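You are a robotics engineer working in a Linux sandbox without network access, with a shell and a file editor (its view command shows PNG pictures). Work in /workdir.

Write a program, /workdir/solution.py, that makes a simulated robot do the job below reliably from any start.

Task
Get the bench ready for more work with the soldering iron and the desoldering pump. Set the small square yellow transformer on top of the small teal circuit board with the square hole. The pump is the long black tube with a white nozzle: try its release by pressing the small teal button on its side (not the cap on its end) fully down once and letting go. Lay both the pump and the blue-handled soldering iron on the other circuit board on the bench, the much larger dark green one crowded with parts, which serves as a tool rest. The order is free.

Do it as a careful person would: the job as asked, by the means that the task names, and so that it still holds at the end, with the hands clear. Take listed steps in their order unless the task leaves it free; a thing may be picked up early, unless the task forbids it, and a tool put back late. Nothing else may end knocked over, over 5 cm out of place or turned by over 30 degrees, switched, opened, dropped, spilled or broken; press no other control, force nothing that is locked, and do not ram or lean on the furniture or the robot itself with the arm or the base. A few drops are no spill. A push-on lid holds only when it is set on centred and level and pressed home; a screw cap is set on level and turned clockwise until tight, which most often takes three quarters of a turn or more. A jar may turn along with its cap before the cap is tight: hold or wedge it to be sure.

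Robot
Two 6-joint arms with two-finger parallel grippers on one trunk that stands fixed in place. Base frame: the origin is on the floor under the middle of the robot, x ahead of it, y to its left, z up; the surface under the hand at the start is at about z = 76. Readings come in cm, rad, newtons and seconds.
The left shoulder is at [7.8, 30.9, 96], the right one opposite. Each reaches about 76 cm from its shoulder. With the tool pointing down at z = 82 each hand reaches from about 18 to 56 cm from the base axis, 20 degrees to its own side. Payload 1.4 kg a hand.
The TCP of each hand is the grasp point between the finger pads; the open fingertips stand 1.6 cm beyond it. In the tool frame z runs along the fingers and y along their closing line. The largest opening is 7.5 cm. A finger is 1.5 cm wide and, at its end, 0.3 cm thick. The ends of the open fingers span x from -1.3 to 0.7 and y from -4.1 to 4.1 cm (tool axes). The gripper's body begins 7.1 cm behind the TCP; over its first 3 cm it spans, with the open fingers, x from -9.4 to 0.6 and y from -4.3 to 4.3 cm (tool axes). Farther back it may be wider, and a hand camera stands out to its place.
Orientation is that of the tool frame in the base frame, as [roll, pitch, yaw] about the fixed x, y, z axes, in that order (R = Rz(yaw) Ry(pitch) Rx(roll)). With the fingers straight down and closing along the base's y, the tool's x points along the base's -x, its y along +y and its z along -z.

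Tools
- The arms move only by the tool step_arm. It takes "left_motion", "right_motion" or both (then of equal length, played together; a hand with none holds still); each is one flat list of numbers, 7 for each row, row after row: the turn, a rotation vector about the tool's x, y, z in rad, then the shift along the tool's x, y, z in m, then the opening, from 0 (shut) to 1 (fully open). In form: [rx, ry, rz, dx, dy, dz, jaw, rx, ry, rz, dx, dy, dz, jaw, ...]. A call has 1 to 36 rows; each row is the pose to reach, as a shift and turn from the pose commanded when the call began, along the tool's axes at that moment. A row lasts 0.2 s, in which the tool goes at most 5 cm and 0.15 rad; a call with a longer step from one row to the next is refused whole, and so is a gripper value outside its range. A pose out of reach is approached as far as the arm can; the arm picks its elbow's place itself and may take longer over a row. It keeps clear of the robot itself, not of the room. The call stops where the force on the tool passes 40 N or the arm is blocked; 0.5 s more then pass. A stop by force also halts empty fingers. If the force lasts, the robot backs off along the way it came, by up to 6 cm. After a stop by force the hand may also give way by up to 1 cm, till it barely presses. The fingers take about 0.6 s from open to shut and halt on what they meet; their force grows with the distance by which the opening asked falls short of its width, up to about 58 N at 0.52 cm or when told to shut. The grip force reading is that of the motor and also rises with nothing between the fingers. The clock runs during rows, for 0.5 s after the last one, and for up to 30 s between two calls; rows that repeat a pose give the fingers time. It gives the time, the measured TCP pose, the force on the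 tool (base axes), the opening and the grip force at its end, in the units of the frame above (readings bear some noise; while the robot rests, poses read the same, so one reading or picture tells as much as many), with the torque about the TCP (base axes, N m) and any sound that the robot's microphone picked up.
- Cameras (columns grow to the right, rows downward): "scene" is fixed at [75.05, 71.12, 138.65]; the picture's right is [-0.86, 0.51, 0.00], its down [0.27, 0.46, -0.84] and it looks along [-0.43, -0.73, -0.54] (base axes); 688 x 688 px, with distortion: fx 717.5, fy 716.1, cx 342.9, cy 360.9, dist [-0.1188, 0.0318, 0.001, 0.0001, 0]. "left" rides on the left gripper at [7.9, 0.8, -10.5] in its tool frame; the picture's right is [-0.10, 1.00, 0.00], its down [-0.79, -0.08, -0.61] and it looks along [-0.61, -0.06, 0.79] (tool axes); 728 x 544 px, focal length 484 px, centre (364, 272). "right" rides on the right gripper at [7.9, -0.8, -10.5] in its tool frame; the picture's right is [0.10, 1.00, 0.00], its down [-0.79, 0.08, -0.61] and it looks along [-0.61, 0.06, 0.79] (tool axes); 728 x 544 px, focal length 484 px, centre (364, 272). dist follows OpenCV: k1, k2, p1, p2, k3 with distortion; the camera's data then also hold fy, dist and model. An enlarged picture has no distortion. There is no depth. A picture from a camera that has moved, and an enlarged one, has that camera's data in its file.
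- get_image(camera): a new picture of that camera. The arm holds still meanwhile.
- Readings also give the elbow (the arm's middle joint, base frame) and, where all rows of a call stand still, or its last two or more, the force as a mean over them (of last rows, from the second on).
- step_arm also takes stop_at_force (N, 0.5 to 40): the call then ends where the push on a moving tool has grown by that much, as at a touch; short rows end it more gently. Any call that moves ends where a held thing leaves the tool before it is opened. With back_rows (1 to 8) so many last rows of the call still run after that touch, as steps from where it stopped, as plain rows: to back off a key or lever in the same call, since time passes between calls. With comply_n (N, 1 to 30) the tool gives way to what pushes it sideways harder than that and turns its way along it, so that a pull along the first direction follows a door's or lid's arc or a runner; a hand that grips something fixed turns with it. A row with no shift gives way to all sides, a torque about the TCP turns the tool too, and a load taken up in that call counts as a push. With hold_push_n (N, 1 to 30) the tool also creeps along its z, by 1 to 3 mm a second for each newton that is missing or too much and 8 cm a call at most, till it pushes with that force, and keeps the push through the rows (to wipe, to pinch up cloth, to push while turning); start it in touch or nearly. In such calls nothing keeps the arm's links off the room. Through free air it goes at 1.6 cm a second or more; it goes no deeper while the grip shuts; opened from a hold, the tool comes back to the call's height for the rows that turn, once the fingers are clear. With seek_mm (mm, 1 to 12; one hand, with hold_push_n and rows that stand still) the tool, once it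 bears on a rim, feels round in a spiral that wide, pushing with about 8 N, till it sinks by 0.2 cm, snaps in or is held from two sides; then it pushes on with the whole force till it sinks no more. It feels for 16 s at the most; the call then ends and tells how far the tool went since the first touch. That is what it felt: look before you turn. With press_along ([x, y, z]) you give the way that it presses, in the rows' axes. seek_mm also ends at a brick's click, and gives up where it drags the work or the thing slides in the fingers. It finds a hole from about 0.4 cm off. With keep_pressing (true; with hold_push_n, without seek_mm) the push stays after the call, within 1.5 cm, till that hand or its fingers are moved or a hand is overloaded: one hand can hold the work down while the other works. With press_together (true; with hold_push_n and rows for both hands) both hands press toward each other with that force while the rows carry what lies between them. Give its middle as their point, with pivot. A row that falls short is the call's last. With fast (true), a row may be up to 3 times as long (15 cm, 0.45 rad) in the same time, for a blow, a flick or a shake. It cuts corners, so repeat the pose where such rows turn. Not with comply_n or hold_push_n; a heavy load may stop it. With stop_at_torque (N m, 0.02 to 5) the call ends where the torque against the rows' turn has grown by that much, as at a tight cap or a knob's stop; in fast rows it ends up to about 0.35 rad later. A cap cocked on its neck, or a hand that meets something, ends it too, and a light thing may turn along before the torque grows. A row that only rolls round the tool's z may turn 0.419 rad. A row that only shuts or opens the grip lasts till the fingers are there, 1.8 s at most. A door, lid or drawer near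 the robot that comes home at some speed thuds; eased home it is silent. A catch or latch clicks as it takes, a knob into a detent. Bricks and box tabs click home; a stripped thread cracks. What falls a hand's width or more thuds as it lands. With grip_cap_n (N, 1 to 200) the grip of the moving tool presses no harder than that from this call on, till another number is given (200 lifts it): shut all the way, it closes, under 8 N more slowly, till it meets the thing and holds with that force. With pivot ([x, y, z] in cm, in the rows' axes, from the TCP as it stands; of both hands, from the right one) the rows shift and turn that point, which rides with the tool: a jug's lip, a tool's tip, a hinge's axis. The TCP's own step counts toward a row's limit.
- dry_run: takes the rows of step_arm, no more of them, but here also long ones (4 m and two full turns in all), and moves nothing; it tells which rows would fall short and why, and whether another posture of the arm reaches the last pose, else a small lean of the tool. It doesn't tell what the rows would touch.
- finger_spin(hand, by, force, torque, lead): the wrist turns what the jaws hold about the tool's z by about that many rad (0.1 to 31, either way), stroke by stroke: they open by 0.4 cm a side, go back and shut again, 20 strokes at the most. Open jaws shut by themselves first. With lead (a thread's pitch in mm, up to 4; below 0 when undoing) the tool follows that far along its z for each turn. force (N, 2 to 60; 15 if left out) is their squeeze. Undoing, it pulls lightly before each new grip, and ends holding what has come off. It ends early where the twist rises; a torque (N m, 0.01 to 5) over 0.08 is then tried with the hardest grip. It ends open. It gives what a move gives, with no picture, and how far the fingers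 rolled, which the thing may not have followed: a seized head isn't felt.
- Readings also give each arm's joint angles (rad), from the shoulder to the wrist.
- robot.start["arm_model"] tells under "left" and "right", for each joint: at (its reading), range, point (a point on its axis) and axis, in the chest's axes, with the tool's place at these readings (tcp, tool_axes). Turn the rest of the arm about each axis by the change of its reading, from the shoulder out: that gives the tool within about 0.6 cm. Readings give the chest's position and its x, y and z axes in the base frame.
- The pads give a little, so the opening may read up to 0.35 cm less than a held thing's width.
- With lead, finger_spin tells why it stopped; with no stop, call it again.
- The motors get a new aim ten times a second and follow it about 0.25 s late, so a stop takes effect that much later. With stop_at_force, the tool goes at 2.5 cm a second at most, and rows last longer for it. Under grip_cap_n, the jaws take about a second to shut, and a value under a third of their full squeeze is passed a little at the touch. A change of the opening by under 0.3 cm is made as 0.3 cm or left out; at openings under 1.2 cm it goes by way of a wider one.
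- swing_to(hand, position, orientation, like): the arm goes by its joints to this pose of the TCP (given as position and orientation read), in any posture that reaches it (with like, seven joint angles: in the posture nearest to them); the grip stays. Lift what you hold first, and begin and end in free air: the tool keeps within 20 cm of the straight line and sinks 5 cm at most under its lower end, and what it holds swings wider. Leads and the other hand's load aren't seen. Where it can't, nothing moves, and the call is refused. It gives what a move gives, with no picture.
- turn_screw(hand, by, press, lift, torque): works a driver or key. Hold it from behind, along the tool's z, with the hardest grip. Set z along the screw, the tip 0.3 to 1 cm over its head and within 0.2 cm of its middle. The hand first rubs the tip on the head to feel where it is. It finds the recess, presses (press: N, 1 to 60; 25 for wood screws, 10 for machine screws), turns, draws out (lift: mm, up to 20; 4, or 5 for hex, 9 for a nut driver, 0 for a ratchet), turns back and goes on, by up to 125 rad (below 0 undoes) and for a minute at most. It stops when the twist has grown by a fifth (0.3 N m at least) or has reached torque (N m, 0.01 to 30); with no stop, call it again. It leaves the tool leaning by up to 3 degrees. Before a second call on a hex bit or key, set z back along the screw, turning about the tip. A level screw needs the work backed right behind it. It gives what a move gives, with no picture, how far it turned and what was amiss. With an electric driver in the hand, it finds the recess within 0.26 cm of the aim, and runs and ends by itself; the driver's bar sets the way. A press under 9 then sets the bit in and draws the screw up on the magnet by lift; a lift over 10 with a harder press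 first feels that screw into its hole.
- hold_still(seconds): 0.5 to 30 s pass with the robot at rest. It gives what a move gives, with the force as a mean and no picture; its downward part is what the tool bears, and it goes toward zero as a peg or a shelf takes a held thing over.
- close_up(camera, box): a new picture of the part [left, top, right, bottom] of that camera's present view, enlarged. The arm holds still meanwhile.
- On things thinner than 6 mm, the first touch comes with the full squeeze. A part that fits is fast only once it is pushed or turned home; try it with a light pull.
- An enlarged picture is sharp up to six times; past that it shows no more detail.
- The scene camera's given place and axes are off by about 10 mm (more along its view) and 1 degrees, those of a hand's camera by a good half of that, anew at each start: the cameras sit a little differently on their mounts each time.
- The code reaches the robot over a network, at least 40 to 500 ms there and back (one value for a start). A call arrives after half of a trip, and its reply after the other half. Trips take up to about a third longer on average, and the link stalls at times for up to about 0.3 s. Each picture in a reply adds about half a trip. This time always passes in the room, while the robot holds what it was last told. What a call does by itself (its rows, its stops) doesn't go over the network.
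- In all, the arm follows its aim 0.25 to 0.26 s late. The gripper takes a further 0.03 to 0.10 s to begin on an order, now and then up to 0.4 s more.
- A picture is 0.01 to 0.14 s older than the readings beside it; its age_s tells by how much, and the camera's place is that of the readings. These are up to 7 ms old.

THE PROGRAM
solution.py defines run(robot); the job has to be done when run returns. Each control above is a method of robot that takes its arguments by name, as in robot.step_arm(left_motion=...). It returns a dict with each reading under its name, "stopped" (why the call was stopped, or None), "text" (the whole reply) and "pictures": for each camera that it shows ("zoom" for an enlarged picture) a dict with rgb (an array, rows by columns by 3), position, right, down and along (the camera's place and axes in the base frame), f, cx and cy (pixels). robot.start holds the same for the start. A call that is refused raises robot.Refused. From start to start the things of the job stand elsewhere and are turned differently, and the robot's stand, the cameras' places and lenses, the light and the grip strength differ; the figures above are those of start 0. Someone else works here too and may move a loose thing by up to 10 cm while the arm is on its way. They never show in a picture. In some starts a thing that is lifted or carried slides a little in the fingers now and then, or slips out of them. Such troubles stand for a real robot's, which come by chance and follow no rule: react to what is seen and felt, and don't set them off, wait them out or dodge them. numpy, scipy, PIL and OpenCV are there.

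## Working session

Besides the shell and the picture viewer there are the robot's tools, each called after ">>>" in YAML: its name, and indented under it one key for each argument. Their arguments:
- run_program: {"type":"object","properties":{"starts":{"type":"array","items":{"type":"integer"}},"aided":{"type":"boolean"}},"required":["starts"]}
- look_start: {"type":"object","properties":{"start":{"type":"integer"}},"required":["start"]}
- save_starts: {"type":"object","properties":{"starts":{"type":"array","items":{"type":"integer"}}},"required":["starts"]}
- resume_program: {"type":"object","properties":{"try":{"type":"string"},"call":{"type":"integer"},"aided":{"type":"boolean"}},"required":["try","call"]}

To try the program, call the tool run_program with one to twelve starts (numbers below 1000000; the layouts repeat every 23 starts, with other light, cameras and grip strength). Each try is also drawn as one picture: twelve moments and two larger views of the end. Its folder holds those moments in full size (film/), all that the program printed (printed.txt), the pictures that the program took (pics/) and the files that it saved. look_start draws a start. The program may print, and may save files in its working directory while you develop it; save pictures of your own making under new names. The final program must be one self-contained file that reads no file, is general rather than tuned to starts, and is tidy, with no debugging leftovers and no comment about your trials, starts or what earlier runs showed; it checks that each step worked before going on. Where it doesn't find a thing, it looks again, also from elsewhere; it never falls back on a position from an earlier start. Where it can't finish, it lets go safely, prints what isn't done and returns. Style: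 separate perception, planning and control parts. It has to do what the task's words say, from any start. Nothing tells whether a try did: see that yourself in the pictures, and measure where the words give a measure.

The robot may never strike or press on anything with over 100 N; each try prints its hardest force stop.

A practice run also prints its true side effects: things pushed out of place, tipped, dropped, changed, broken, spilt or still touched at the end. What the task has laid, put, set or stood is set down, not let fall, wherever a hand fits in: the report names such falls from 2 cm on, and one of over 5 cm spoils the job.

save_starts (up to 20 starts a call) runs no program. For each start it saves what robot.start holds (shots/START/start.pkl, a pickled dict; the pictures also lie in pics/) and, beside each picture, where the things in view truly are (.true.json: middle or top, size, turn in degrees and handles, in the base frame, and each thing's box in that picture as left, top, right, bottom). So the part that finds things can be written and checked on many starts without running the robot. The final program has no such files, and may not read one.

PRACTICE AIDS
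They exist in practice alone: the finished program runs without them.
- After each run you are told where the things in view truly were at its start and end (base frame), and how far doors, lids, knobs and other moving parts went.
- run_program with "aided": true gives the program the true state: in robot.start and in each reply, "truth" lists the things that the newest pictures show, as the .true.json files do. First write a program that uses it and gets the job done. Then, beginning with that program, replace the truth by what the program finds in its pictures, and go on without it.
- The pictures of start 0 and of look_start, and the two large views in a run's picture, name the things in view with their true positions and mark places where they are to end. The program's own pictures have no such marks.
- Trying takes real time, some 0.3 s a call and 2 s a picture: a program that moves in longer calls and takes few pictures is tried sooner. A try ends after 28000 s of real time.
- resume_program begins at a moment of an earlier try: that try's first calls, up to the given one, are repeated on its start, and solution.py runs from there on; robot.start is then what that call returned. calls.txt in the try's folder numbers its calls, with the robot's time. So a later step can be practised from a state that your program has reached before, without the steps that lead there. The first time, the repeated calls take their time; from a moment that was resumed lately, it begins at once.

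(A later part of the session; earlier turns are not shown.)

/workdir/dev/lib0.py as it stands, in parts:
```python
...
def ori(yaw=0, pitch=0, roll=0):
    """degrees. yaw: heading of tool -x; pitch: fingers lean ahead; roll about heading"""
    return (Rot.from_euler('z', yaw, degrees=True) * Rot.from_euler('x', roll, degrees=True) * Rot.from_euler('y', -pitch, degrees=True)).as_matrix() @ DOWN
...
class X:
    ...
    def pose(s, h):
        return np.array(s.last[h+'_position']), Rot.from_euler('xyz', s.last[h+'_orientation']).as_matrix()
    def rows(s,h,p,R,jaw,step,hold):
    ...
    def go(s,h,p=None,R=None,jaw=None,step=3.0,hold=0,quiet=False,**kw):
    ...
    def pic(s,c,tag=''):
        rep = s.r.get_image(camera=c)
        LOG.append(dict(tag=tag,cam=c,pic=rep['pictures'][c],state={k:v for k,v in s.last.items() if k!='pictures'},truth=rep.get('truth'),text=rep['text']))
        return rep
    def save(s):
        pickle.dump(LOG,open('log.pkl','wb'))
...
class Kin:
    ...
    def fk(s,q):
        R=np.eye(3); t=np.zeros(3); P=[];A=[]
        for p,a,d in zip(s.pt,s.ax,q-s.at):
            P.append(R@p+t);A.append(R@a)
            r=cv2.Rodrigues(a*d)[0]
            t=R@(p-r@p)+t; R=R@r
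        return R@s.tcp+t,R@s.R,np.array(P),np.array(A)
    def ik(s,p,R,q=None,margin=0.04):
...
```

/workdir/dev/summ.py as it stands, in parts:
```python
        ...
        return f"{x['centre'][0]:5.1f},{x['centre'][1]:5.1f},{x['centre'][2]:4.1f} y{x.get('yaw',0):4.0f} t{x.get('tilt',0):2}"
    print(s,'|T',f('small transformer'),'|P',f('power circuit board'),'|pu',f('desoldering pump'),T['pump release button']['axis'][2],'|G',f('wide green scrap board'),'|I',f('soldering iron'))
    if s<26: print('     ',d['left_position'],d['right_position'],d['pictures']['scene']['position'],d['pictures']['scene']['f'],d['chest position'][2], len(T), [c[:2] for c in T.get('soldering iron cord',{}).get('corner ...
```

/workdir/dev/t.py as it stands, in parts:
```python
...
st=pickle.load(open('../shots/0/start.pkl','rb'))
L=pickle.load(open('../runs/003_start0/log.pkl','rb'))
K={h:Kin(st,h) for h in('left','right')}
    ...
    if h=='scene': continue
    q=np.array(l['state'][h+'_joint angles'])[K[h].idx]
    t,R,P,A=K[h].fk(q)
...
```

View /workdir/dev/m.jpg

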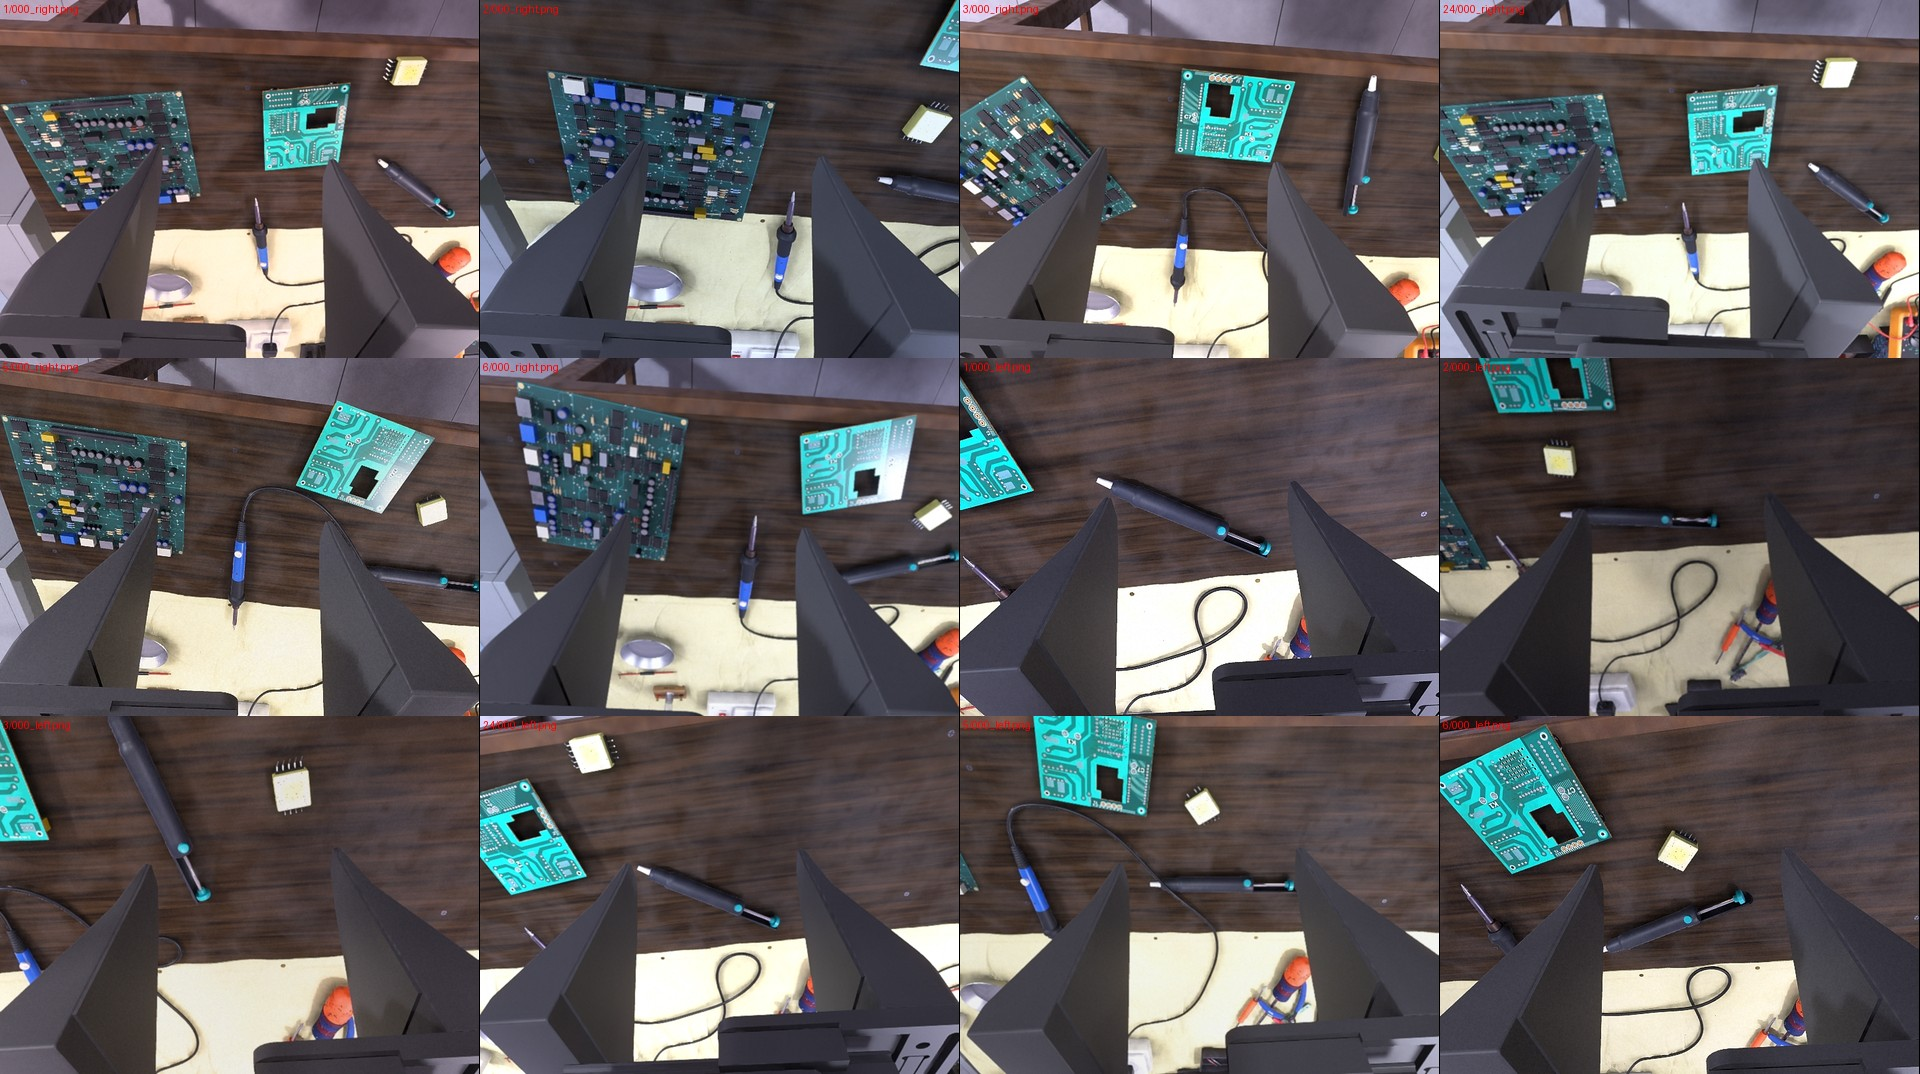

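```bash
cd /workdir && cat > dev/ba.py <<'E'
from lib0 import *
import sys, scipy.sparse as sp, scipy.sparse.linalg as spl
def cam(p): return np.array(p['position'],float), Rot.from_matrix(np.array([p['right'],p['down'],p['along']]).T).as_matrix()
def fmask(h):
    m=np.full((544,728),255,np.uint8)
    if h=='right': P=[[(0,400),(130,290),(225,185),(265,200),(255,440),(380,450),(380,544),(0,544)],[(455,544),(455,230),(505,220),(590,340),(728,450),(728,544)]]
    else: P=[[(0,380),(130,290),(225,190),(270,210),(280,470),(490,440),(465,180),(520,170),(600,270),(728,340),(728,544),(0,544)]]
    for p in P: cv2.fillPoly(m,[np.array(p)],0)
    return m
def feats(l):
    p=l['pic']; c,R=cam(p); K=np.array([[p['f'],0,p['cx']],[0,p['f'],p['cy']],[0,0,1]])
    s=16; x0,y0=c[0]+R[0,2]*20-30,c[1]+R[1,2]*20-30
    H=K@R.T@np.array([[1/s,0,x0-c[0]],[0,-1/s,y0+60-c[1]],[0,0,76-c[2]]])
    g=cv2.cvtColor(p['rgb'],cv2.COLOR_RGB2GRAY); g=cv2.createCLAHE(3,(6,6)).apply(g)
    w=cv2.warpPerspective(g,H,(60*s,60*s),flags=cv2.WARP_INVERSE_MAP|cv2.INTER_LINEAR)
    m=cv2.warpPerspective(fmask(l['cam']),H,(60*s,60*s),flags=cv2.WARP_INVERSE_MAP); m=cv2.erode(m,np.ones((15,15)))
    k,d=cv2.SIFT_create(1500,contrastThreshold=0.02).detectAndCompute(w,m)
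    q=np.array([a.pt for a in k]); uv=cv2.perspectiveTransform(q[None],H)[0]
    return uv,d,np.c_[x0+q[:,0]/s,y0+60-q[:,1]/s]
def main(run):
    L=[l for l in pickle.load(open(run+'/log.pkl','rb')) if l['cam']!='scene']
    F=[feats(l) for l in L]
    par={}
    def find(a):
        while par.setdefault(a,a)!=a: a=par[a]
        return a
    bf=cv2.BFMatcher()
    for i in range(len(L)):
        for j in range(i):
            m=[(a.queryIdx,a.trainIdx) for a,b in bf.knnMatch(F[i][1],F[j][1],k=2) if a.distance<0.75*b.distance]
            m=np.array([x for x in m if np.linalg.norm(F[i][2][x[0]]-F[j][2][x[1]])<10])
            if len(m)<15: continue
            H,inl=cv2.findHomography(F[i][2][m[:,0]],F[j][2][m[:,1]],cv2.RANSAC,1.0)
            if H is None or inl.sum()<15: continue
            for a,b in m[inl.ravel()>0]: par[find((i,a))]=find((j,b))
    tr={}
    for a in list(par): tr.setdefault(find(a),[]).append(a)
    tr=[t for t in tr.values() if len(t)>=3 and len({a[0] for a in t})==len(t)]
    ci=[];pi=[];uv=[];X=[]
    for n,t in enumerate(tr):
        X.append(np.r_[np.mean([F[i][2][a] for i,a in t],0),76.3])
        for i,a in t: ci.append(i);pi.append(n);uv.append(F[i][0][a])
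    nf=len(X); wt=[1]*len(ci)
    for name,w in (('pump release button',1),('iron temperature wheel',1),('small transformer',0.3)):
        c=None
        for i,l in enumerate(L):
            t={x['name']:x for x in l['truth']}.get(name)
            if t and 'box' in t and min(t['box'][:2])>1 and t['box'][2]<727 and t['box'][3]<543:
                b=t['box']; ci.append(i);pi.append(len(X));uv.append([(b[0]+b[2])/2,(b[1]+b[3])/2]);wt.append(w); c=t['centre']
        if c: X.append(np.array(c))
    ci,pi,uv,X,wt=map(np.array,(ci,pi,uv,X,wt)); X0=X.copy()
    C=np.array([cam(l['pic'])[0] for l in L]); R=np.array([cam(l['pic'])[1] for l in L]); C0=C.copy();R0=R.copy()
    nc=len(L); f=483.8
    for it in range(40):
        d=X[pi]-C[ci]; pc=np.einsum('nji,nj->ni',R[ci],d)
        r=pc[:,:2]/pc[:,2:]*f+[363.5,271.5]-uv
        e=np.linalg.norm(r,axis=1); sc=max(0.7,30*0.75**it); w=wt/np.sqrt(1+(e/sc)**2); w[pi>=nf]=wt[pi>=nf]
        Jp=np.zeros((len(r),2,3)); Jp[:,0,0]=Jp[:,1,1]=f/pc[:,2]; Jp[:,:,2]=-pc[:,:2]/pc[:,2:]**2*f
        JX=np.einsum('nab,ncb->nac',Jp,R[ci]); Jw=np.cross(JX,d[:,None,:])
        V=np.concatenate([-JX,Jw,JX],2)*w[:,None,None]
        cols=np.concatenate([ci[:,None]*6+np.arange(6),nc*6+pi[:,None]*3+np.arange(3)],1)
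        J=sp.csr_matrix((V.ravel(),(np.repeat(np.arange(2*len(r)),9),np.repeat(cols,2,0).ravel())),shape=(2*len(r),nc*6+X.size))
        W=np.full(X.shape,1e-3); W[:,2]=0.05; tgt=X.copy(); tgt[:,2]=76
        if it>22:
            z=X[:nf,2]; sel=(X[:nf,0]>24)&(X[:nf,0]<52)
            hh,b=np.histogram(z[sel],np.arange(74,76.6,0.05)); z0=b[np.convolve(hh,[1,1,1],'same').argmax()]+0.025
            W[:nf,2][sel&(abs(z-z0)<(0.3 if it<30 else 0.1))&(X[:nf,1]>-10)]=30
        W[nf:]=400; tgt[nf:]=X0[nf:]
        D=np.r_[np.tile([.01]*3+[1]*3,nc),W.ravel()]
        g=np.r_[np.c_[C-C0,Rot.from_matrix(R@R0.transpose(0,2,1)).as_rotvec()].ravel(),(X-tgt).ravel()]
        Hh=(J.T@J+sp.diags(D+ (1 if it<10 else 1e-3))).tocsr(); b=-(J.T@(r*w[:,None]).ravel()+D*g)
        n6=nc*6; A=Hh[:n6,:n6].toarray(); B=Hh[:n6,n6:]; Cc=Hh[n6:,n6:].tobsr((3,3)); Cc.data=np.linalg.inv(Cc.data)
        BC=B@Cc; dc=np.linalg.solve(A-(BC@B.T).toarray(),b[:n6]-BC@b[n6:]); dx=Cc@(b[n6:]-B.T@dc)
        dc=dc.reshape(-1,6); C+=dc[:,:3]; R=Rot.from_rotvec(dc[:,3:]).as_matrix()@R; X+=np.clip(dx.reshape(-1,3),-2,2)
    print(run,len(X),'pts',len(r),'obs med err',np.median(e),'gcp',np.median(e[pi>=nf]),(X[nf:]-X0[nf:]).ravel())
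    n=np.bincount(ci[e<1.5],minlength=nc)
    pickle.dump((C,R,X,n),open(run+'/ba.pkl','wb'))
    return L,C,R,C0,R0,n
if __name__=='__main__':
  for k,run in enumerate(sys.argv[1:]):
    L,C,R,C0,R0,n=main(run)
    for i,l in enumerate(L):
        h=l['cam']; s=l['state']; Rm=Rot.from_euler('xyz',s[h+'_orientation']).as_matrix()
        dR=R[i]@R0[i].T; tcp=np.array(s[h+'_position'])
        if k==0 and h=='right' or i%6==0: print(h[0],np.array(s[h+'_joint angles'])[[0,1,3,4,5,6]],n[i],'dC',C[i]-C0[i],'dTCP',C[i]+dR@(tcp-C0[i])-tcp,'rot',np.degrees(Rot.from_matrix(dR).as_rotvec()))
E
cd dev && time python3 ba.py ../runs/004_start1 ../runs/004_start5 ../runs/004_start11
```

```text
../runs/004_start1 2534 pts 13197 obs med err 0.23868142651664057 gcp nan []
r [-0.01  0.05  1.87  1.21  1.58  0.  ] 280 dC [ 1.88  5.18 -6.69] dTCP [ 2.78  5.41 -5.91] rot [ 1.92 -5.11 -0.76]
r [0.34 0.11 1.83 1.21 1.57 0.34] 475 dC [ 1.5   3.43 -6.58] dTCP [ 2.29  3.87 -5.9 ] rot [ 3.18 -4.35 -0.84]
r [0.61 0.28 1.61 1.24 1.57 0.61] 450 dC [ 1.01  1.71 -6.52] dTCP [ 1.65  2.27 -5.95] rot [ 3.88 -3.5  -0.9 ]
r [0.81 0.55 1.31 1.27 1.56 0.81] 434 dC [ 0.62 -0.16 -6.08] dTCP [ 1.12  0.45 -5.62] rot [ 4.14 -2.71 -0.91]
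r [0.81 0.59 1.45 1.1  1.56 0.81] 352 dC [ 0.57 -0.18 -5.14] dTCP [ 1.06  0.44 -4.68] rot [ 4.13 -2.66 -0.81]
r [0.61 0.36 1.8  0.98 1.57 0.62] 256 dC [ 0.94  1.61 -5.12] dTCP [ 1.58  2.19 -4.57] rot [ 3.8  -3.49 -0.77]
r [0.34 0.2  2.02 0.93 1.57 0.34] 388 dC [ 1.47  3.42 -5.16] dTCP [ 2.26  3.87 -4.49] rot [ 3.15 -4.34 -0.76]
r [0.27 0.45 1.67 1.02 1.57 0.27] 453 dC [-0.04  3.67 -5.19] dTCP [ 0.76  4.09 -4.49] rot [ 2.93 -4.49 -0.67]
r [0.22 0.76 1.16 1.22 1.57 0.23] 255 dC [-1.66  3.89 -5.21] dTCP [-0.84  4.28 -4.5 ] rot [ 2.76 -4.59 -0.65]
r [0.22 0.81 1.27 1.05 1.57 0.22] 260 dC [-1.63  3.88 -4.32] dTCP [-0.82  4.28 -3.6 ] rot [ 2.8  -4.58 -0.62]
r [0.26 0.55 1.75 0.85 1.57 0.26] 317 dC [-0.02  3.6  -4.15] dTCP [ 0.79  3.98 -3.46] rot [ 2.85 -4.44 -0.9 ]
r [0.33 0.29 2.13 0.73 1.57 0.33] 194 dC [ 1.53  3.4  -4.21] dTCP [ 2.34  3.82 -3.52] rot [ 3.12 -4.43 -0.91]
r [0.29 0.49 1.73 1.25 1.48 0.27] 257 dC [ 0.46  3.47 -5.81] dTCP [ 1.56  3.79 -5.39] rot [ 1.91 -5.04 -1.11]
r [ 0.39 -0.03  2.25  0.69  1.66  0.38] 347 dC [ 2.1   3.47 -4.59] dTCP [ 2.65  3.97 -3.77] rot [ 4.11 -4.09 -0.31]
r [ 0.36  0.44  1.68  1.01  1.58 -0.42] 358 dC [-0.39  4.59 -5.23] dTCP [ 0.37  5.08 -4.5 ] rot [ 3.2  -3.84 -0.72]
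r [ 0.42  0.37  1.8   0.98  1.57 -1.15] 253 dC [-1.33  4.88 -4.85] dTCP [-0.61  5.44 -4.43] rot [ 3.09 -3.25 -0.94]
r [ 0.61  0.49  1.6   1.04  1.57 -0.97] 297 dC [-1.62  3.44 -5.08] dTCP [-1.02  4.09 -4.58] rot [ 3.61 -2.68 -0.88]
r [0.46 0.58 1.49 1.08 1.57 0.45] 397 dC [-0.45  2.2  -5.11] dTCP [ 0.28  2.73 -4.48] rot [ 3.43 -3.97 -0.61]
r [0.41 0.48 1.63 1.03 1.57 1.18] 306 dC [-0.78  1.3  -4.61] dTCP [-0.02  1.77 -4.36] rot [ 2.97 -4.48 -0.6 ]
r [0.4  0.39 1.77 0.99 1.57 1.79] 260 dC [-1.4   0.92 -4.12] dTCP [-0.66  1.37 -4.27] rot [ 2.56 -4.52 -0.75]
r [0.57 0.61 1.58 0.95 1.57 1.62] 290 dC [-1.26 -0.33 -3.64] dTCP [-0.61  0.19 -3.65] rot [ 3.22 -4.02 -0.83]
r [0.74 0.93 1.02 1.19 1.57 0.06] 254 dC [-1.01  0.74 -4.68] dTCP [-0.47  1.34 -4.02] rot [ 3.98 -2.49 -1.05]
r [0.58 0.83 1.15 0.96 1.71 0.56] 167 dC [-1.73  0.96 -4.08] dTCP [-1.27  1.54 -3.4 ] rot [ 4.37 -3.3  -0.1 ]
r [0.46 0.88 1.11 0.75 1.75 0.42] 31 dC [-2.59  1.88 -3.38] dTCP [-2.23  2.44 -2.58] rot [ 4.59 -3.5   0.45]
r [0.48 0.67 1.18 1.29 1.58 0.48] 412 dC [-0.87  1.85 -5.85] dTCP [-0.16  2.32 -5.25] rot [ 3.43 -3.86 -0.95]
r [-0.39 -0.05  2.    1.19  1.58 -0.39] 63 dC [ 3.16  6.48 -6.52] dTCP [ 4.07  6.44 -5.77] rot [ 0.31 -5.14 -0.67]
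l [0.81 0.59 1.44 1.1  1.56 0.81] 248 dC [ 2.91 -0.43 -4.93] dTCP [ 2.81  0.12 -5.04] rot [2.65 0.56 0.46]
l [0.27 0.54 1.76 0.85 1.57 0.27] 78 dC [ 0.63 -4.22 -3.48] dTCP [ 0.4  -3.87 -3.67] rot [1.54 1.25 0.49]
l [ 0.61  0.5   1.59  1.04  1.57 -0.96] 256 dC [-1.58 -4.48 -4.61] dTCP [-1.56 -4.2  -4.82] rot [1.57 0.23 0.48]
l [0.58 0.83 1.15 0.96 1.71 0.56] 91 dC [-0.02 -0.88 -3.65] dTCP [-0.21 -0.41 -3.91] rot [2.71 1.33 0.36]
../runs/004_start5 2479 pts 12332 obs med err 0.24716796785576653 gcp nan []
r [0.   0.05 1.89 1.2  1.57 0.01] 233 dC [ 1.49  6.82 -6.1 ] dTCP [ 0.82  6.66 -6.59] rot [-0.81  3.6  -0.05]
r [0.35 0.2  2.02 0.93 1.57 0.35] 316 dC [ 1.71  4.51 -4.7 ] dTCP [ 1.15  4.13 -5.1 ] rot [-2.08  2.95  0.04]
r [0.29 0.49 1.73 1.25 1.48 0.28] 244 dC [ 1.06  4.61 -4.9 ] dTCP [ 0.46  4.24 -5.09] rot [-1.78  2.74  0.37]
r [0.41 0.49 1.63 1.04 1.57 1.18] 232 dC [-0.45  1.84 -5.13] dTCP [-0.91  1.42 -5.17] rot [-2.3   2.54  0.04]
r [0.48 0.67 1.18 1.29 1.57 0.48] 244 dC [-0.39  2.17 -5.6 ] dTCP [-0.88  1.64 -5.97] rot [-2.7   2.62 -0.19]
l [0.81 0.58 1.45 1.1  1.56 0.81] 386 dC [ 2.14 -0.52 -5.36] dTCP [ 2.24  0.3  -5.33] rot [ 1.06 -0.27  4.42]
l [0.26 0.53 1.77 0.84 1.57 0.26] 119 dC [ 0.79 -4.98 -3.89] dTCP [ 0.81 -4.22 -3.9 ] rot [0.79 0.09 4.43]
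l [ 0.61  0.49  1.6   1.04  1.57 -0.96] 158 dC [-2.72 -3.82 -4.89] dTCP [-2.03 -3.65 -5.06] rot [ 1.15 -0.54  4.32]
l [0.58 0.82 1.15 0.96 1.7  0.55] 88 dC [-0.77 -1.67 -4.03] dTCP [-0.76 -1.02 -4.07] rot [-0.38  0.23  3.96]
../runs/004_start11 2402 pts 12380 obs med err 0.25039678113492947 gcp nan []
r [0.   0.06 1.89 1.2  1.58 0.  ] 308 dC [ 2.22  6.36 -6.04] dTCP [ 1.67  6.64 -6.4 ] rot [ 1.94  2.98 -0.59]
r [0.34 0.2  2.02 0.93 1.57 0.34] 362 dC [ 2.23  3.92 -4.42] dTCP [ 1.63  3.92 -4.84] rot [ 0.35  3.22 -0.53]
r [0.29 0.48 1.73 1.25 1.48 0.28] 312 dC [ 1.75  4.07 -4.75] dTCP [ 1.14  4.08 -4.93] rot [ 0.34  2.84 -1.  ]
r [0.41 0.48 1.64 1.03 1.57 1.18] 276 dC [ 0.15  0.99 -4.55] dTCP [-0.48  0.9  -4.84] rot [-0.23  3.16 -0.45]
r [0.48 0.67 1.19 1.29 1.58 0.48] 345 dC [ 0.18  1.6  -5.29] dTCP [-0.42  1.43 -5.72] rot [-0.37  3.24 -0.75]
l [0.81 0.59 1.44 1.1  1.56 0.81] 311 dC [ 1.66  0.34 -4.39] dTCP [ 1.64  0.36 -4.41] rot [ 2.17 -0.14 -2.72]
l [0.27 0.55 1.75 0.85 1.57 0.26] 144 dC [-0.21 -4.17 -2.83] dTCP [-0.4  -4.28 -2.96] rot [ 1.34  0.79 -2.68]
l [ 0.61  0.5   1.59  1.04  1.57 -0.96] 93 dC [-1.14 -4.05 -4.07] dTCP [-1.5  -3.78 -4.23] rot [ 1.19 -0.02 -2.67]
l [0.58 0.83 1.15 0.96 1.71 0.55] 46 dC [-1.58 -0.59 -3.24] dTCP [-1.72 -0.7  -3.4 ] rot [ 2.63  0.67 -2.78]
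numpy/_core/fromnumeric.py:3860: RuntimeWarning: Mean of empty slice.
  return _methods._mean(a, axis=axis, dtype=dtype,
numpy/_core/_methods.py:144: RuntimeWarning: invalid value encountered in scalar divide
  ret = ret.dtype.type(ret / rcount)

real	1m32.655s
user	2m19.480s
sys	0m7.342s
```

```bash
cd /workdir && cat > dev/fit.py <<'E'
from lib0 import *
from ba import cam
from scipy.optimize import least_squares
import sys
for run in sys.argv[1:]:
    L=[l for l in pickle.load(open(run+'/log.pkl','rb')) if l['cam']!='scene']
    st=pickle.load(open(run+'/start.pkl','rb'))
    C,R,X,n=pickle.load(open(run+'/ba.pkl','rb'))
    K={h:Kin(st,h) for h in('left','right')}
    D=[]
    for i,l in enumerate(L):
        if n[i]<80: continue
        h=l['cam']; q=np.array(l['state'][h+'_joint angles'])[K[h].idx]; c0,R0=cam(l['pic'])
        t,r,P,A=K[h].fk(q)
        com=[(P[1]+P[2])/2,(P[2]+P[3])/2,(P[3]+P[4])/2,P[5]+r[:,2]*3]; ms=[1,0.9,0.5,1.0]; first=[1,2,3,5]
        tau=np.array([sum(m*np.cross(c-P[j],[0,0,-0.098])@A[j] for c,m,f in zip(com,ms,first) if f>=j) for j in range(6)])
        D.append((i,h,q,r.T@(c0-t),r.T@R0,tau,t))
    for mode in ('off','off+sag'):
        def model(v,d):
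            i,h,q,mc,mR,tau,t0=d; w=v[4:25] if h=='left' else v[25:]
            dq=w[:6].copy()
            if 'sag' in mode: dq[1:4]+=w[15:18]*tau[1:4]
            t,r,_,_=K[h].fk(q+np.radians(dq)); t=t+w[12:15]
            return t+r@(mc+w[6:9]), r@cv2.Rodrigues(np.radians(w[9:12]))[0]@mR, t
        def res(v):
            out=[]; Z=cv2.Rodrigues(np.array([0,0,np.radians(v[3])]))[0]; o=np.array([35,0,76])
            for d in D:
                c,r,_=model(v,d); i=d[0]
                out+=list((Z@(C[i]-o)*v[0]+o+[v[1],v[2],0]-c)/0.05)+list(np.degrees(cv2.Rodrigues(Z@R[i]@r.T)[0].ravel())/0.1)
            pr=np.r_[[2]*6,[.4]*3,[.5]*3,[.5]*3,[.5]*3,[1]*3]
            return np.r_[out,v[4:25]/pr,v[25:]/pr]
        v=np.zeros(46); v[0]=1.2
        s=least_squares(res,v,loss='soft_l1'); v=s.x
        e=s.fun[:len(D)*6].reshape(-1,6)
        print(run,mode,'sim',v[:4],'rms pos',e[:,:3].std(0)*0.05,'rot',e[:,3:].std(0)*0.1)
        for h,w in (('left',v[4:25]),('right',v[25:])):
            dt=np.array([model(v,d)[2]-d[6] for d in D if d[1]==h])
            print('  ',h,'dq',w[:6],'mount',w[6:9],w[9:12],'base',w[12:15],'sag',w[15:18],'dTCP',dt.mean(0),dt.std(0))
E
cd dev && time python3 fit.py ../runs/004_start1 ../runs/004_start5 ../runs/004_start11
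```

```text
../runs/004_start1 off sim [ 1.25  1.44  1.7  -0.24] rms pos [0.06 0.05 0.07] rot [0.22 0.18 0.14]
   left dq [-2.19  0.44  0.05  1.06  0.79 -1.86] mount [-0.69 -0.22  0.16] [-0.55 -0.1   0.15] base [0.14 0.27 0.02] sag [ 0. -0.  0.] dTCP [ 0.41  1.92 -0.2 ] [0.38 0.2  0.09]
   right dq [ 1.99  0.01 -0.06 -4.57 -0.8   2.83] mount [ 0.48 -0.45 -0.03] [-0.6  -0.31  0.23] base [-0.14 -0.27 -0.1 ] sag [0. 0. 0.] dTCP [ 0.88  2.01 -0.23] [0.49 0.33 0.22]
../runs/004_start1 off+sag sim [ 1.25  1.26  1.71 -0.16] rms pos [0.06 0.05 0.06] rot [0.18 0.08 0.14]
   left dq [-2.01 -0.75 -0.08  0.98  0.81 -1.61] mount [-0.71 -0.22  0.49] [-0.53 -0.11  0.15] base [0.17 0.28 0.24] sag [0.09 0.13 0.89] dTCP [0.22 1.91 0.09] [0.37 0.22 0.12]
   right dq [ 2.14 -0.68 -0.4  -4.66 -0.78  2.9 ] mount [ 0.46 -0.45  0.22] [-0.6  -0.32  0.23] base [-0.17 -0.28  0.09] sag [0.05 0.14 0.65] dTCP [ 0.7   2.02 -0.02] [0.51 0.31 0.21]
../runs/004_start5 off sim [ 1.27  0.49 -1.33 -0.  ] rms pos [0.06 0.06 0.07] rot [0.25 0.15 0.13]
   left dq [ 1.24  0.1   0.1  -0.14  0.83  5.5 ] mount [-0.28 -0.56 -0.02] [ 0.03  0.24 -0.02] base [-0.08  0.19 -0.14] sag [0. 0. 0.] dTCP [-0.33 -0.56 -0.26] [0.23 0.15 0.04]
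   right dq [-0.56  0.26 -0.7   3.92  1.61 -0.48] mount [ 0.47 -0.34  0.14] [-0.46  0.18  0.06] base [ 0.08 -0.19 -0.59] sag [0. 0. 0.] dTCP [-0.77 -1.4  -0.23] [0.28 0.3  0.16]
../runs/004_start5 off+sag sim [ 1.27  0.38 -1.3   0.04] rms pos [0.05 0.06 0.07] rot [0.24 0.1  0.13]
   left dq [ 1.3  -0.76 -0.2  -0.01  0.85  5.6 ] mount [-0.29 -0.56  0.26] [ 0.04  0.23 -0.02] base [-0.08  0.18 -0.01] sag [0.07 0.09 0.78] dTCP [-0.45 -0.55 -0.  ] [0.24 0.14 0.06]
   right dq [-0.43 -0.12 -0.7   3.91  1.61 -0.4 ] mount [ 0.46 -0.33  0.35] [-0.47  0.18  0.06] base [ 0.08 -0.18 -0.44] sag [0.03 0.03 0.65] dTCP [-0.85 -1.35 -0.05] [0.27 0.31 0.16]
../runs/004_start11 off sim [ 1.28  0.22  0.03 -0.83] rms pos [0.05 0.07 0.08] rot [0.26 0.17 0.13]
   left dq [ 0.79 -0.18  0.9   0.51  0.8  -2.75] mount [ 0.59  0.08 -0.95] [-0.34 -0.38  0.08] base [-0.07  0.03  0.17] sag [0. 0. 0.] dTCP [-0.77  0.29 -0.04] [0.14 0.15 0.06]
   right dq [-1.06 -0.07  0.68  2.81 -1.08  0.31] mount [ 0.19 -0.1  -0.36] [-0.37 -0.35  0.06] base [ 0.08 -0.03 -0.33] sag [0. 0. 0.] dTCP [-1.14 -0.81 -0.3 ] [0.23 0.4  0.15]
../runs/004_start11 off+sag sim [ 1.28  0.12  0.05 -0.77] rms pos [0.05 0.07 0.08] rot [0.24 0.14 0.13]
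   left dq [ 0.87 -0.95  0.7   0.52  0.82 -2.61] mount [ 0.58  0.08 -0.65] [-0.33 -0.38  0.09] base [-0.08  0.04  0.39] sag [0.07 0.08 0.92] dTCP [-0.88  0.3   0.25] [0.14 0.17 0.06]
   right dq [-0.93 -0.49  0.26  2.77 -1.07  0.36] mount [ 0.18 -0.1  -0.14] [-0.38 -0.35  0.06] base [ 0.08 -0.04 -0.14] sag [0.04 0.11 0.6 ] dTCP [-1.2  -0.78 -0.1 ] [0.22 0.41 0.14]
real	1m4.546s
user	1m19.579s
sys	0m0.231s
```

```bash
cd /workdir && cat > dev/e3.py <<'E'
def run(robot):
    x=X(robot)
    K={h:Kin(robot.start,h) for h in('left','right')}
    pickle.dump(robot.start,open('start.pkl','wb'))
    x.go('left',[28,32,96],ori(0,0),quiet=True)
    for h,sg in (('right',-1),('left',1)):
        P=[(30,12,95,0,0,0),(38,5,90,-10,5,0),(50,12,87,-15,22,0),(38,14,87,-75,0,0),(40,12,86,0,5,-35),(40,18,84,0,0,15),(40,20,88,60,0,0),(32,24,86,-10,-18,0),(28,32,96,0,0,0)]
        for a,b,c,yw,pt,rl in P:
            p=np.array([a,sg*b,c],float); R=ori(sg*yw,pt,sg*rl)
            if K[h].ik(p,R) is None: print('skip',p); continue
            r=x.go(h,p,R,hold=1,quiet=True)
            if 'out of reach' in r['text']: print('OOR',p); x.cmd[h]=x.pose(h)
            x.pic(h)
    x.pic('scene')
    x.save()
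E
cat dev/lib0.py dev/e3.py > solution.py; df -h . | tail -1
```

```text
/dev/vda        252G  1.9G   80G   3% /
```

>>> run_program:
  starts: [2,3,4,8,10,16,18,24]
  aided: true

```text
start 2: the program ran to its end; ended at 44 s after 38 calls; force stops 0; side effects: none; picture: runs/005_start2/film.png
truly, at the start (base frame, cm): small transformer middle [37.6, 10.4, 76.6], turned 169.0 degrees; power circuit board middle [27.1, 12.5, 76.9], turned -94.0 degrees; pump release button middle [45.6, 21.1, 78.1], slid to -0.0 (shut 0.0, open 0.2); desoldering pump middle [45.8, 18.2, 77.1], turned -98.0 degrees; wide green scrap board middle [44.5, -15.6, 76.8], turned -94.0 degrees; soldering iron middle [57.3, 0.5, 77.1], turned -173.0 degrees; pump plunger middle [46.8, 25.8, 77.1], slid to -0.0 (shut 0.0, open 4.0); iron temperature wheel middle [63.3, 1.0, 77.6], turned to 25.0 degrees (shut -125.0, open 125.0); white solvent dish middle [59.0, -29.0, 77.7], turned -90.0 degrees; large screwdriver middle [71.0, 33.5, 77.1], turned -15.0 degrees; steel parts dish middle [67.0, -18.0, 77.0], turned -90.0 degrees
truly, at the end (base frame, cm): small transformer middle [37.6, 10.4, 76.6], turned 169.0 degrees; power circuit board middle [27.1, 12.5, 76.9], turned -94.0 degrees; pump release button middle [45.6, 21.1, 78.1], slid to -0.0 (shut 0.0, open 0.2); desoldering pump middle [45.8, 18.2, 77.1], turned -98.0 degrees; wide green scrap board middle [44.5, -15.6, 76.8], turned -94.0 degrees; soldering iron middle [57.3, 0.5, 77.1], turned -173.0 degrees; pump plunger middle [46.8, 25.8, 77.1], slid to -0.0 (shut 0.0, open 4.0); white solvent dish middle [59.0, -29.0, 77.7], turned -90.0 degrees; large screwdriver middle [71.0, 33.5,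 77.1], turned -15.0 degrees
truly, parts that move: pump release button slides from 0 (shut) to 2 (open) mm: -0 at the start, -0 to -0 on the way, -0 at the end; pump plunger slides from 0 (shut) to 40 (open) mm: -0 at the start, -0 to -0 on the way, -0 at the end; iron temperature wheel turns from -125 (shut) to 125 (open) degrees: 25 at the start, 25 to 25 on the way, 25 at the end; bench outlet switch turns from -12 (shut) to 12 (open) degrees: -12 at the start, -12 to -12 on the way, -12 at the end; nipper handle turns from 0 (shut) to 30 (open) degrees: 29.8 at the start, 29.8 to 29.8 on the way, 29.8 at the end

start 3: the program ran to its end; ended at 44 s after 38 calls; force stops 0; side effects: none; picture: runs/005_start3/film.png
truly, at the start (base frame, cm): small transformer middle [35.7, 24.5, 76.6], turned 8.0 degrees; power circuit board middle [33.3, -3.3, 76.9], turned 88.0 degrees; pump release button middle [40.0, 14.5, 78.1], slid to -0.0 (shut 0.0, open 0.2); desoldering pump middle [37.3, 13.3, 77.1], turned -166.0 degrees; wide green scrap board middle [43.8, -26.9, 76.8], turned 32.0 degrees; soldering iron middle [60.6, -7.9, 77.1], turned -2.0 degrees; pump plunger middle [44.8, 15.2, 77.1], slid to -0.0 (shut 0.0, open 4.0); iron temperature wheel middle [54.5, -7.5, 77.6], turned to 25.0 degrees (shut -125.0, open 125.0); soldering iron cord middle [63.0, 4.0, 76.8]; large screwdriver middle [76.0, 28.5, 77.1], turned -15.0 degrees
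truly, at the end (base frame, cm): small transformer middle [35.7, 24.5, 76.6], turned 8.0 degrees; power circuit board middle [33.3, -3.3, 76.9], turned 88.0 degrees; pump release button middle [40.0, 14.5, 78.1], slid to -0.0 (shut 0.0, open 0.2); desoldering pump middle [37.3, 13.3, 77.1], turned -166.0 degrees; wide green scrap board middle [43.8, -26.9, 76.8], turned 32.0 degrees; soldering iron middle [60.6, -7.9, 77.1], turned -2.0 degrees; pump plunger middle [44.8, 15.2, 77.1], slid to -0.0 (shut 0.0, open 4.0); iron temperature wheel middle [54.5, -7.5, 77.6], turned to 25.0 degrees (shut -125.0, open 125.0); white solvent dish middle [64.0, -34.0, 77.7], turned -90.0 degrees; large screwdriver middle [76.0, 28.5, 77.1], turned -15.0 degrees
truly, parts that move: pump release button slides from 0 (shut) to 2 (open) mm: -0 at the start, -0 to -0 on the way, -0 at the end; pump plunger slides from 0 (shut) to 40 (open) mm: -0 at the start, -0 to -0 on the way, -0 at the end; iron temperature wheel turns from -125 (shut) to 125 (open) degrees: 25 at the start, 25 to 25 on the way, 25 at the end; bench outlet switch turns from -12 (shut) to 12 (open) degrees: -12 at the start, -12 to -12 on the way, -12 at the end; nipper handle turns from 0 (shut) to 30 (open) degrees: 29.8 at the start, 29.8 to 29.8 on the way, 29.8 at the end

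start 4: the program ran to its end; ended at 45 s after 38 calls; force stops 0; side effects: none; picture: runs/005_start4/film.png
truly, at the start (base frame, cm): small transformer middle [44.9, 11.6, 76.6], turned 78.0 degrees; power circuit board middle [36.8, -2.7, 76.9], turned -163.0 degrees; pump release button middle [52.7, 15.1, 78.1], slid to -0.0 (shut 0.0, open 0.2); desoldering pump middle [53.3, 12.2, 77.1], turned -90.0 degrees; wide green scrap board middle [43.1, -25.2, 76.8], turned 46.0 degrees; soldering iron middle [65.5, -7.7, 77.1], turned 173.0 degrees; pump plunger middle [53.3, 19.9, 77.1], slid to -0.0 (shut 0.0, open 4.0); iron temperature wheel middle [71.5, -8.6, 77.6], turned to 25.0 degrees (shut -125.0, open 125.0)
truly, at the end (base frame, cm): small transformer middle [44.9, 11.6, 76.6], turned 78.0 degrees; power circuit board middle [36.8, -2.7, 76.9], turned -163.0 degrees; pump release button middle [52.7, 15.1, 78.1], slid to -0.0 (shut 0.0, open 0.2); desoldering pump middle [53.3, 12.2, 77.1], turned -90.0 degrees; wide green scrap board middle [43.1, -25.2, 76.8], turned 46.0 degrees; soldering iron middle [65.5, -7.7, 77.1], turned 173.0 degrees; pump plunger middle [53.3, 19.9, 77.1], slid to -0.0 (shut 0.0, open 4.0); white solvent dish middle [69.0, -34.0, 77.7], turned -90.0 degrees
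truly, parts that move: pump release button slides from 0 (shut) to 2 (open) mm: -0 at the start, -0 to -0 on the way, -0 at the end; pump plunger slides from 0 (shut) to 40 (open) mm: -0 at the start, -0 to -0 on the way, -0 at the end; iron temperature wheel turns from -125 (shut) to 125 (open) degrees: 25 at the start, 25 to 25 on the way, 25 at the end; nipper handle turns from 0 (shut) to 30 (open) degrees: 29.8 at the start, 29.8 to 29.8 on the way, 29.8 at the end

start 8: the program ran to its end; ended at 44 s after 38 calls; force stops 0; side effects: none; picture: runs/005_start8/film.png
truly, at the start (base frame, cm): small transformer middle [42.7, 9.0, 76.6], turned 80.0 degrees; power circuit board middle [34.7, -2.2, 76.9], turned -80.0 degrees; pump release button middle [53.0, 14.2, 78.1], slid to -0.0 (shut 0.0, open 0.2); desoldering pump middle [53.4, 11.3, 77.1], turned -93.0 degrees; wide green scrap board middle [43.5, -21.8, 76.8], turned 89.0 degrees; soldering iron middle [58.9, -4.0, 77.1], turned 176.0 degrees; pump plunger middle [53.8, 19.0, 77.1], slid to -0.0 (shut 0.0, open 4.0); large screwdriver middle [76.0, 28.5, 77.1], turned -15.0 degrees; iron temperature wheel middle [64.9, -4.2, 77.6], turned to 25.0 degrees (shut -125.0, open 125.0)
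truly, at the end (base frame, cm): small transformer middle [42.7, 9.0, 76.6], turned 80.0 degrees; power circuit board middle [34.7, -2.2, 76.9], turned -80.0 degrees; pump release button middle [53.0, 14.2, 78.1], slid to -0.0 (shut 0.0, open 0.2); desoldering pump middle [53.4, 11.3, 77.1], turned -93.0 degrees; wide green scrap board middle [43.5, -21.8, 76.8], turned 89.0 degrees; soldering iron middle [58.9, -4.0, 77.1], turned 176.0 degrees; pump plunger middle [53.8, 19.0, 77.1], slid to -0.0 (shut 0.0, open 4.0); white solvent dish middle [64.0, -34.0, 77.7], turned -90.0 degrees; large screwdriver middle [76.0, 28.5, 77.1], turned -15.0 degrees
truly, parts that move: pump release button slides from 0 (shut) to 2 (open) mm: -0 at the start, -0 to -0 on the way, -0 at the end; pump plunger slides from 0 (shut) to 40 (open) mm: -0 at the start, -0 to -0 on the way, -0 at the end; iron temperature wheel turns from -125 (shut) to 125 (open) degrees: 25 at the start, 25 to 25 on the way, 25 at the end; bench outlet switch turns from -12 (shut) to 12 (open) degrees: -12 at the start, -12 to -12 on the way, -12 at the end; nipper handle turns from 0 (shut) to 30 (open) degrees: 29.8 at the start, 29.8 to 29.8 on the way, 29.8 at the end

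start 10: the program ran to its end; ended at 63 s after 38 calls; force stops 0; side effects: none; picture: runs/005_start10/film.png
truly, at the start (base frame, cm): small transformer middle [40.3, 11.5, 76.6], turned 159.0 degrees; power circuit board middle [36.0, -6.3, 76.9], turned -99.0 degrees; pump release button middle [54.7, 11.8, 78.0], slid to -0.0 (shut 0.0, open 0.2); desoldering pump middle [54.9, 8.9, 77.1], turned -101.0 degrees; wide green scrap board middle [44.0, -35.3, 76.8], turned 56.0 degrees; soldering iron middle [57.3, -8.2, 77.1], turned 0.0 degrees; iron temperature wheel middle [51.3, -8.4, 77.7], turned to 25.0 degrees (shut -125.0, open 125.0); pump plunger middle [56.4, 16.4, 77.2], slid to -0.0 (shut 0.0, open 4.0); soldering iron cord middle [67.3, 6.1, 76.7]; white solvent dish middle [69.0, -39.0, 77.7], turned -90.0 degrees
truly, at the end (base frame, cm): small transformer middle [40.3, 11.5, 76.6], turned 159.0 degrees; power circuit board middle [36.0, -6.3, 76.9], turned -99.0 degrees; pump release button middle [54.7, 11.8, 78.0], slid to -0.0 (shut 0.0, open 0.2); desoldering pump middle [54.9, 8.9, 77.1], turned -101.0 degrees; wide green scrap board middle [44.0, -35.3, 76.8], turned 56.0 degrees; soldering iron middle [57.3, -8.2, 77.1], turned 0.0 degrees; pump plunger middle [56.4, 16.4, 77.2], slid to -0.0 (shut 0.0, open 4.0); iron temperature wheel middle [51.3, -8.4, 77.7], turned to 25.0 degrees (shut -125.0, open 125.0)
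truly, parts that move: pump release button slides from 0 (shut) to 2 (open) mm: -0 at the start, -0 to -0 on the way, -0 at the end; iron temperature wheel turns from -125 (shut) to 125 (open) degrees: 25 at the start, 25 to 25 on the way, 25 at the end; pump plunger slides from 0 (shut) to 40 (open) mm: -0 at the start, -0 to -0 on the way, -0 at the end; nipper handle turns from 0 (shut) to 30 (open) degrees: 29.8 at the start, 29.8 to 29.8 on the way, 29.8 at the end

start 16: the program ran to its end; ended at 47 s after 38 calls; force stops 0; side effects: none; picture: runs/005_start16/film.png
truly, at the start (base frame, cm): small transformer middle [36.1, 11.2, 76.6], turned 127.0 degrees; power circuit board middle [32.8, -3.3, 76.9], turned 163.0 degrees; pump release button middle [47.2, 15.1, 77.9], slid to -0.0 (shut 0.0, open 0.2); desoldering pump middle [48.0, 12.2, 77.1], turned -90.0 degrees; wide green scrap board middle [41.7, -22.8, 76.8], turned -172.0 degrees; soldering iron middle [52.4, -3.3, 77.2], turned 0.0 degrees; iron temperature wheel middle [46.4, -3.5, 77.9], turned to 25.0 degrees (shut -125.0, open 125.0); pump plunger middle [48.0, 19.9, 77.1], slid to -0.0 (shut 0.0, open 4.0); white solvent dish middle [64.0, -34.0, 77.7], turned -90.0 degrees; soldering iron cord middle [61.9, 11.1, 76.7]; steel parts dish middle [72.0, -23.0, 77.0], turned -90.0 degrees
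truly, at the end (base frame, cm): small transformer middle [36.1, 11.2, 76.6], turned 127.0 degrees; power circuit board middle [32.8, -3.3, 76.9], turned 163.0 degrees; pump release button middle [47.2, 15.1, 77.9], slid to -0.0 (shut 0.0, open 0.2); desoldering pump middle [48.0, 12.2, 77.1], turned -90.0 degrees; wide green scrap board middle [41.7, -22.8, 76.8], turned -172.0 degrees; soldering iron middle [52.4, -3.3, 77.2], turned 0.0 degrees; pump plunger middle [48.0, 19.9, 77.1], slid to -0.0 (shut 0.0, open 4.0); iron temperature wheel middle [46.4, -3.5, 77.9], turned to 25.0 degrees (shut -125.0, open 125.0); white solvent dish middle [64.0, -34.0, 77.7], turned -90.0 degrees; large screwdriver middle [76.0, 28.5, 77.1], turned -15.0 degrees; soldering iron cord middle [61.9, 11.1, 76.7]
truly, parts that move: pump release button slides from 0 (shut) to 2 (open) mm: -0 at the start, -0 to -0 on the way, -0 at the end; iron temperature wheel turns from -125 (shut) to 125 (open) degrees: 25 at the start, 25 to 25 on the way, 25 at the end; pump plunger slides from 0 (shut) to 40 (open) mm: -0 at the start, -0 to -0 on the way, -0 at the end; bench outlet switch turns from -12 (shut) to 12 (open) degrees: -12 at the start, -12 to -12 on the way, -12 at the end; nipper handle turns from 0 (shut) to 30 (open) degrees: 29.8 at the start, 29.8 to 29.8 on the way, 29.8 at the end

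start 18: the program ran to its end; ended at 47 s after 38 calls; force stops 0; side effects: none; picture: runs/005_start18/film.png
truly, at the start (base frame, cm): small transformer middle [36.8, 12.9, 76.6], turned 25.0 degrees; power circuit board middle [37.1, -7.1, 76.9], turned 128.0 degrees; pump release button middle [50.7, 11.0, 78.1], slid to -0.0 (shut 0.0, open 0.2); desoldering pump middle [52.5, 8.6, 77.1], turned -65.0 degrees; wide green scrap board middle [51.5, -31.5, 76.8], turned -78.0 degrees; soldering iron middle [61.9, -7.3, 77.3], turned 174.0 degrees; pump plunger middle [49.2, 15.6, 77.1], slid to -0.0 (shut 0.0, open 4.0)
truly, at the end (base frame, cm): small transformer middle [36.8, 12.9, 76.6], turned 25.0 degrees; power circuit board middle [37.1, -7.1, 76.9], turned 128.0 degrees; pump release button middle [50.7, 11.0, 78.1], slid to -0.0 (shut 0.0, open 0.2); desoldering pump middle [52.5, 8.6, 77.1], turned -65.0 degrees; wide green scrap board middle [51.5, -31.5, 76.8], turned -78.0 degrees; soldering iron middle [61.9, -7.3, 77.3], turned 174.0 degrees; pump plunger middle [49.2, 15.6, 77.1], slid to -0.0 (shut 0.0, open 4.0); white solvent dish middle [69.0, -34.0, 77.7], turned -90.0 degrees
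truly, parts that move: pump release button slides from 0 (shut) to 2 (open) mm: -0 at the start, -0 to -0 on the way, -0 at the end; pump plunger slides from 0 (shut) to 40 (open) mm: -0 at the start, -0 to -0 on the way, -0 at the end; iron temperature wheel turns from -125 (shut) to 125 (open) degrees: 25 at the start, 25 to 25 on the way, 25 at the end; nipper handle turns from 0 (shut) to 30 (open) degrees: 29.8 at the start, 29.8 to 29.8 on the way, 29.8 at the end

start 24: the program ran to its end; ended at 56 s after 38 calls; force stops 0; side effects: none; picture: runs/005_start24/film.png
truly, at the start (base frame, cm): small transformer middle [29.2, 13.1, 76.6], turned 93.0 degrees; power circuit board middle [36.8, 2.3, 76.9], turned 7.0 degrees; pump release button middle [48.6, 25.1, 78.1], slid to -0.0 (shut 0.0, open 0.2); desoldering pump middle [47.4, 22.4, 77.1], turned -124.0 degrees; wide green scrap board middle [42.1, -22.2, 76.8], turned 96.0 degrees; soldering iron middle [59.1, -0.8, 77.1], turned -170.0 degrees; pump plunger middle [51.7, 28.8, 77.1], slid to -0.0 (shut 0.0, open 4.0); large screwdriver middle [76.0, 33.5, 77.1], turned -15.0 degrees
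truly, at the end (base frame, cm): small transformer middle [29.2, 13.1, 76.6], turned 93.0 degrees; power circuit board middle [36.8, 2.3, 76.9], turned 7.0 degrees; pump release button middle [48.6, 25.1, 78.1], slid to -0.0 (shut 0.0, open 0.2); desoldering pump middle [47.4, 22.4, 77.1], turned -124.0 degrees; wide green scrap board middle [42.1, -22.2, 76.8], turned 96.0 degrees; soldering iron middle [59.1, -0.8, 77.1], turned -170.0 degrees; pump plunger middle [51.7, 28.8, 77.1], slid to -0.0 (shut 0.0, open 4.0); white solvent dish middle [64.0, -29.0, 77.7], turned -90.0 degrees; large screwdriver middle [76.0, 33.5, 77.1], turned -15.0 degrees
truly, parts that move: pump release button slides from 0 (shut) to 2 (open) mm: -0 at the start, -0 to -0 on the way, -0 at the end; pump plunger slides from 0 (shut) to 40 (open) mm: -0 at the start, -0 to -0 on the way, -0 at the end; iron temperature wheel turns from -125 (shut) to 125 (open) degrees: 25 at the start, 25 to 25 on the way, 25 at the end; nipper handle turns from 0 (shut) to 30 (open) degrees: 29.8 at the start, 29.8 to 29.8 on the way, 29.8 at the end
```

```bash
cd /workdir && cat > dev/t.py <<'E'
from lib0 import *
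out=[]
for s in (2,16):
  row=[]
  L=pickle.load(open(f'../runs/005_start{s}/log.pkl','rb'))
  for h in ('left','right'):
    G=[]
    for l in L:
        if l['cam']!=h: continue
        a=np.log(cv2.GaussianBlur(l['pic']['rgb'].astype(np.float32),(0,0),1.2)+10)
        g=np.sqrt((cv2.Sobel(a,-1,1,0)**2+cv2.Sobel(a,-1,0,1)**2).sum(2))
        G.append(g/(g+0.3))
    row.append((np.percentile(G,30,axis=0)*330).clip(0,255).astype(np.uint8)[140:500])
  out.append(np.hstack(row))
cv2.imwrite('m.png',np.vstack(out))
E
cd dev && python3 t.py
```

```text
(no output)
```

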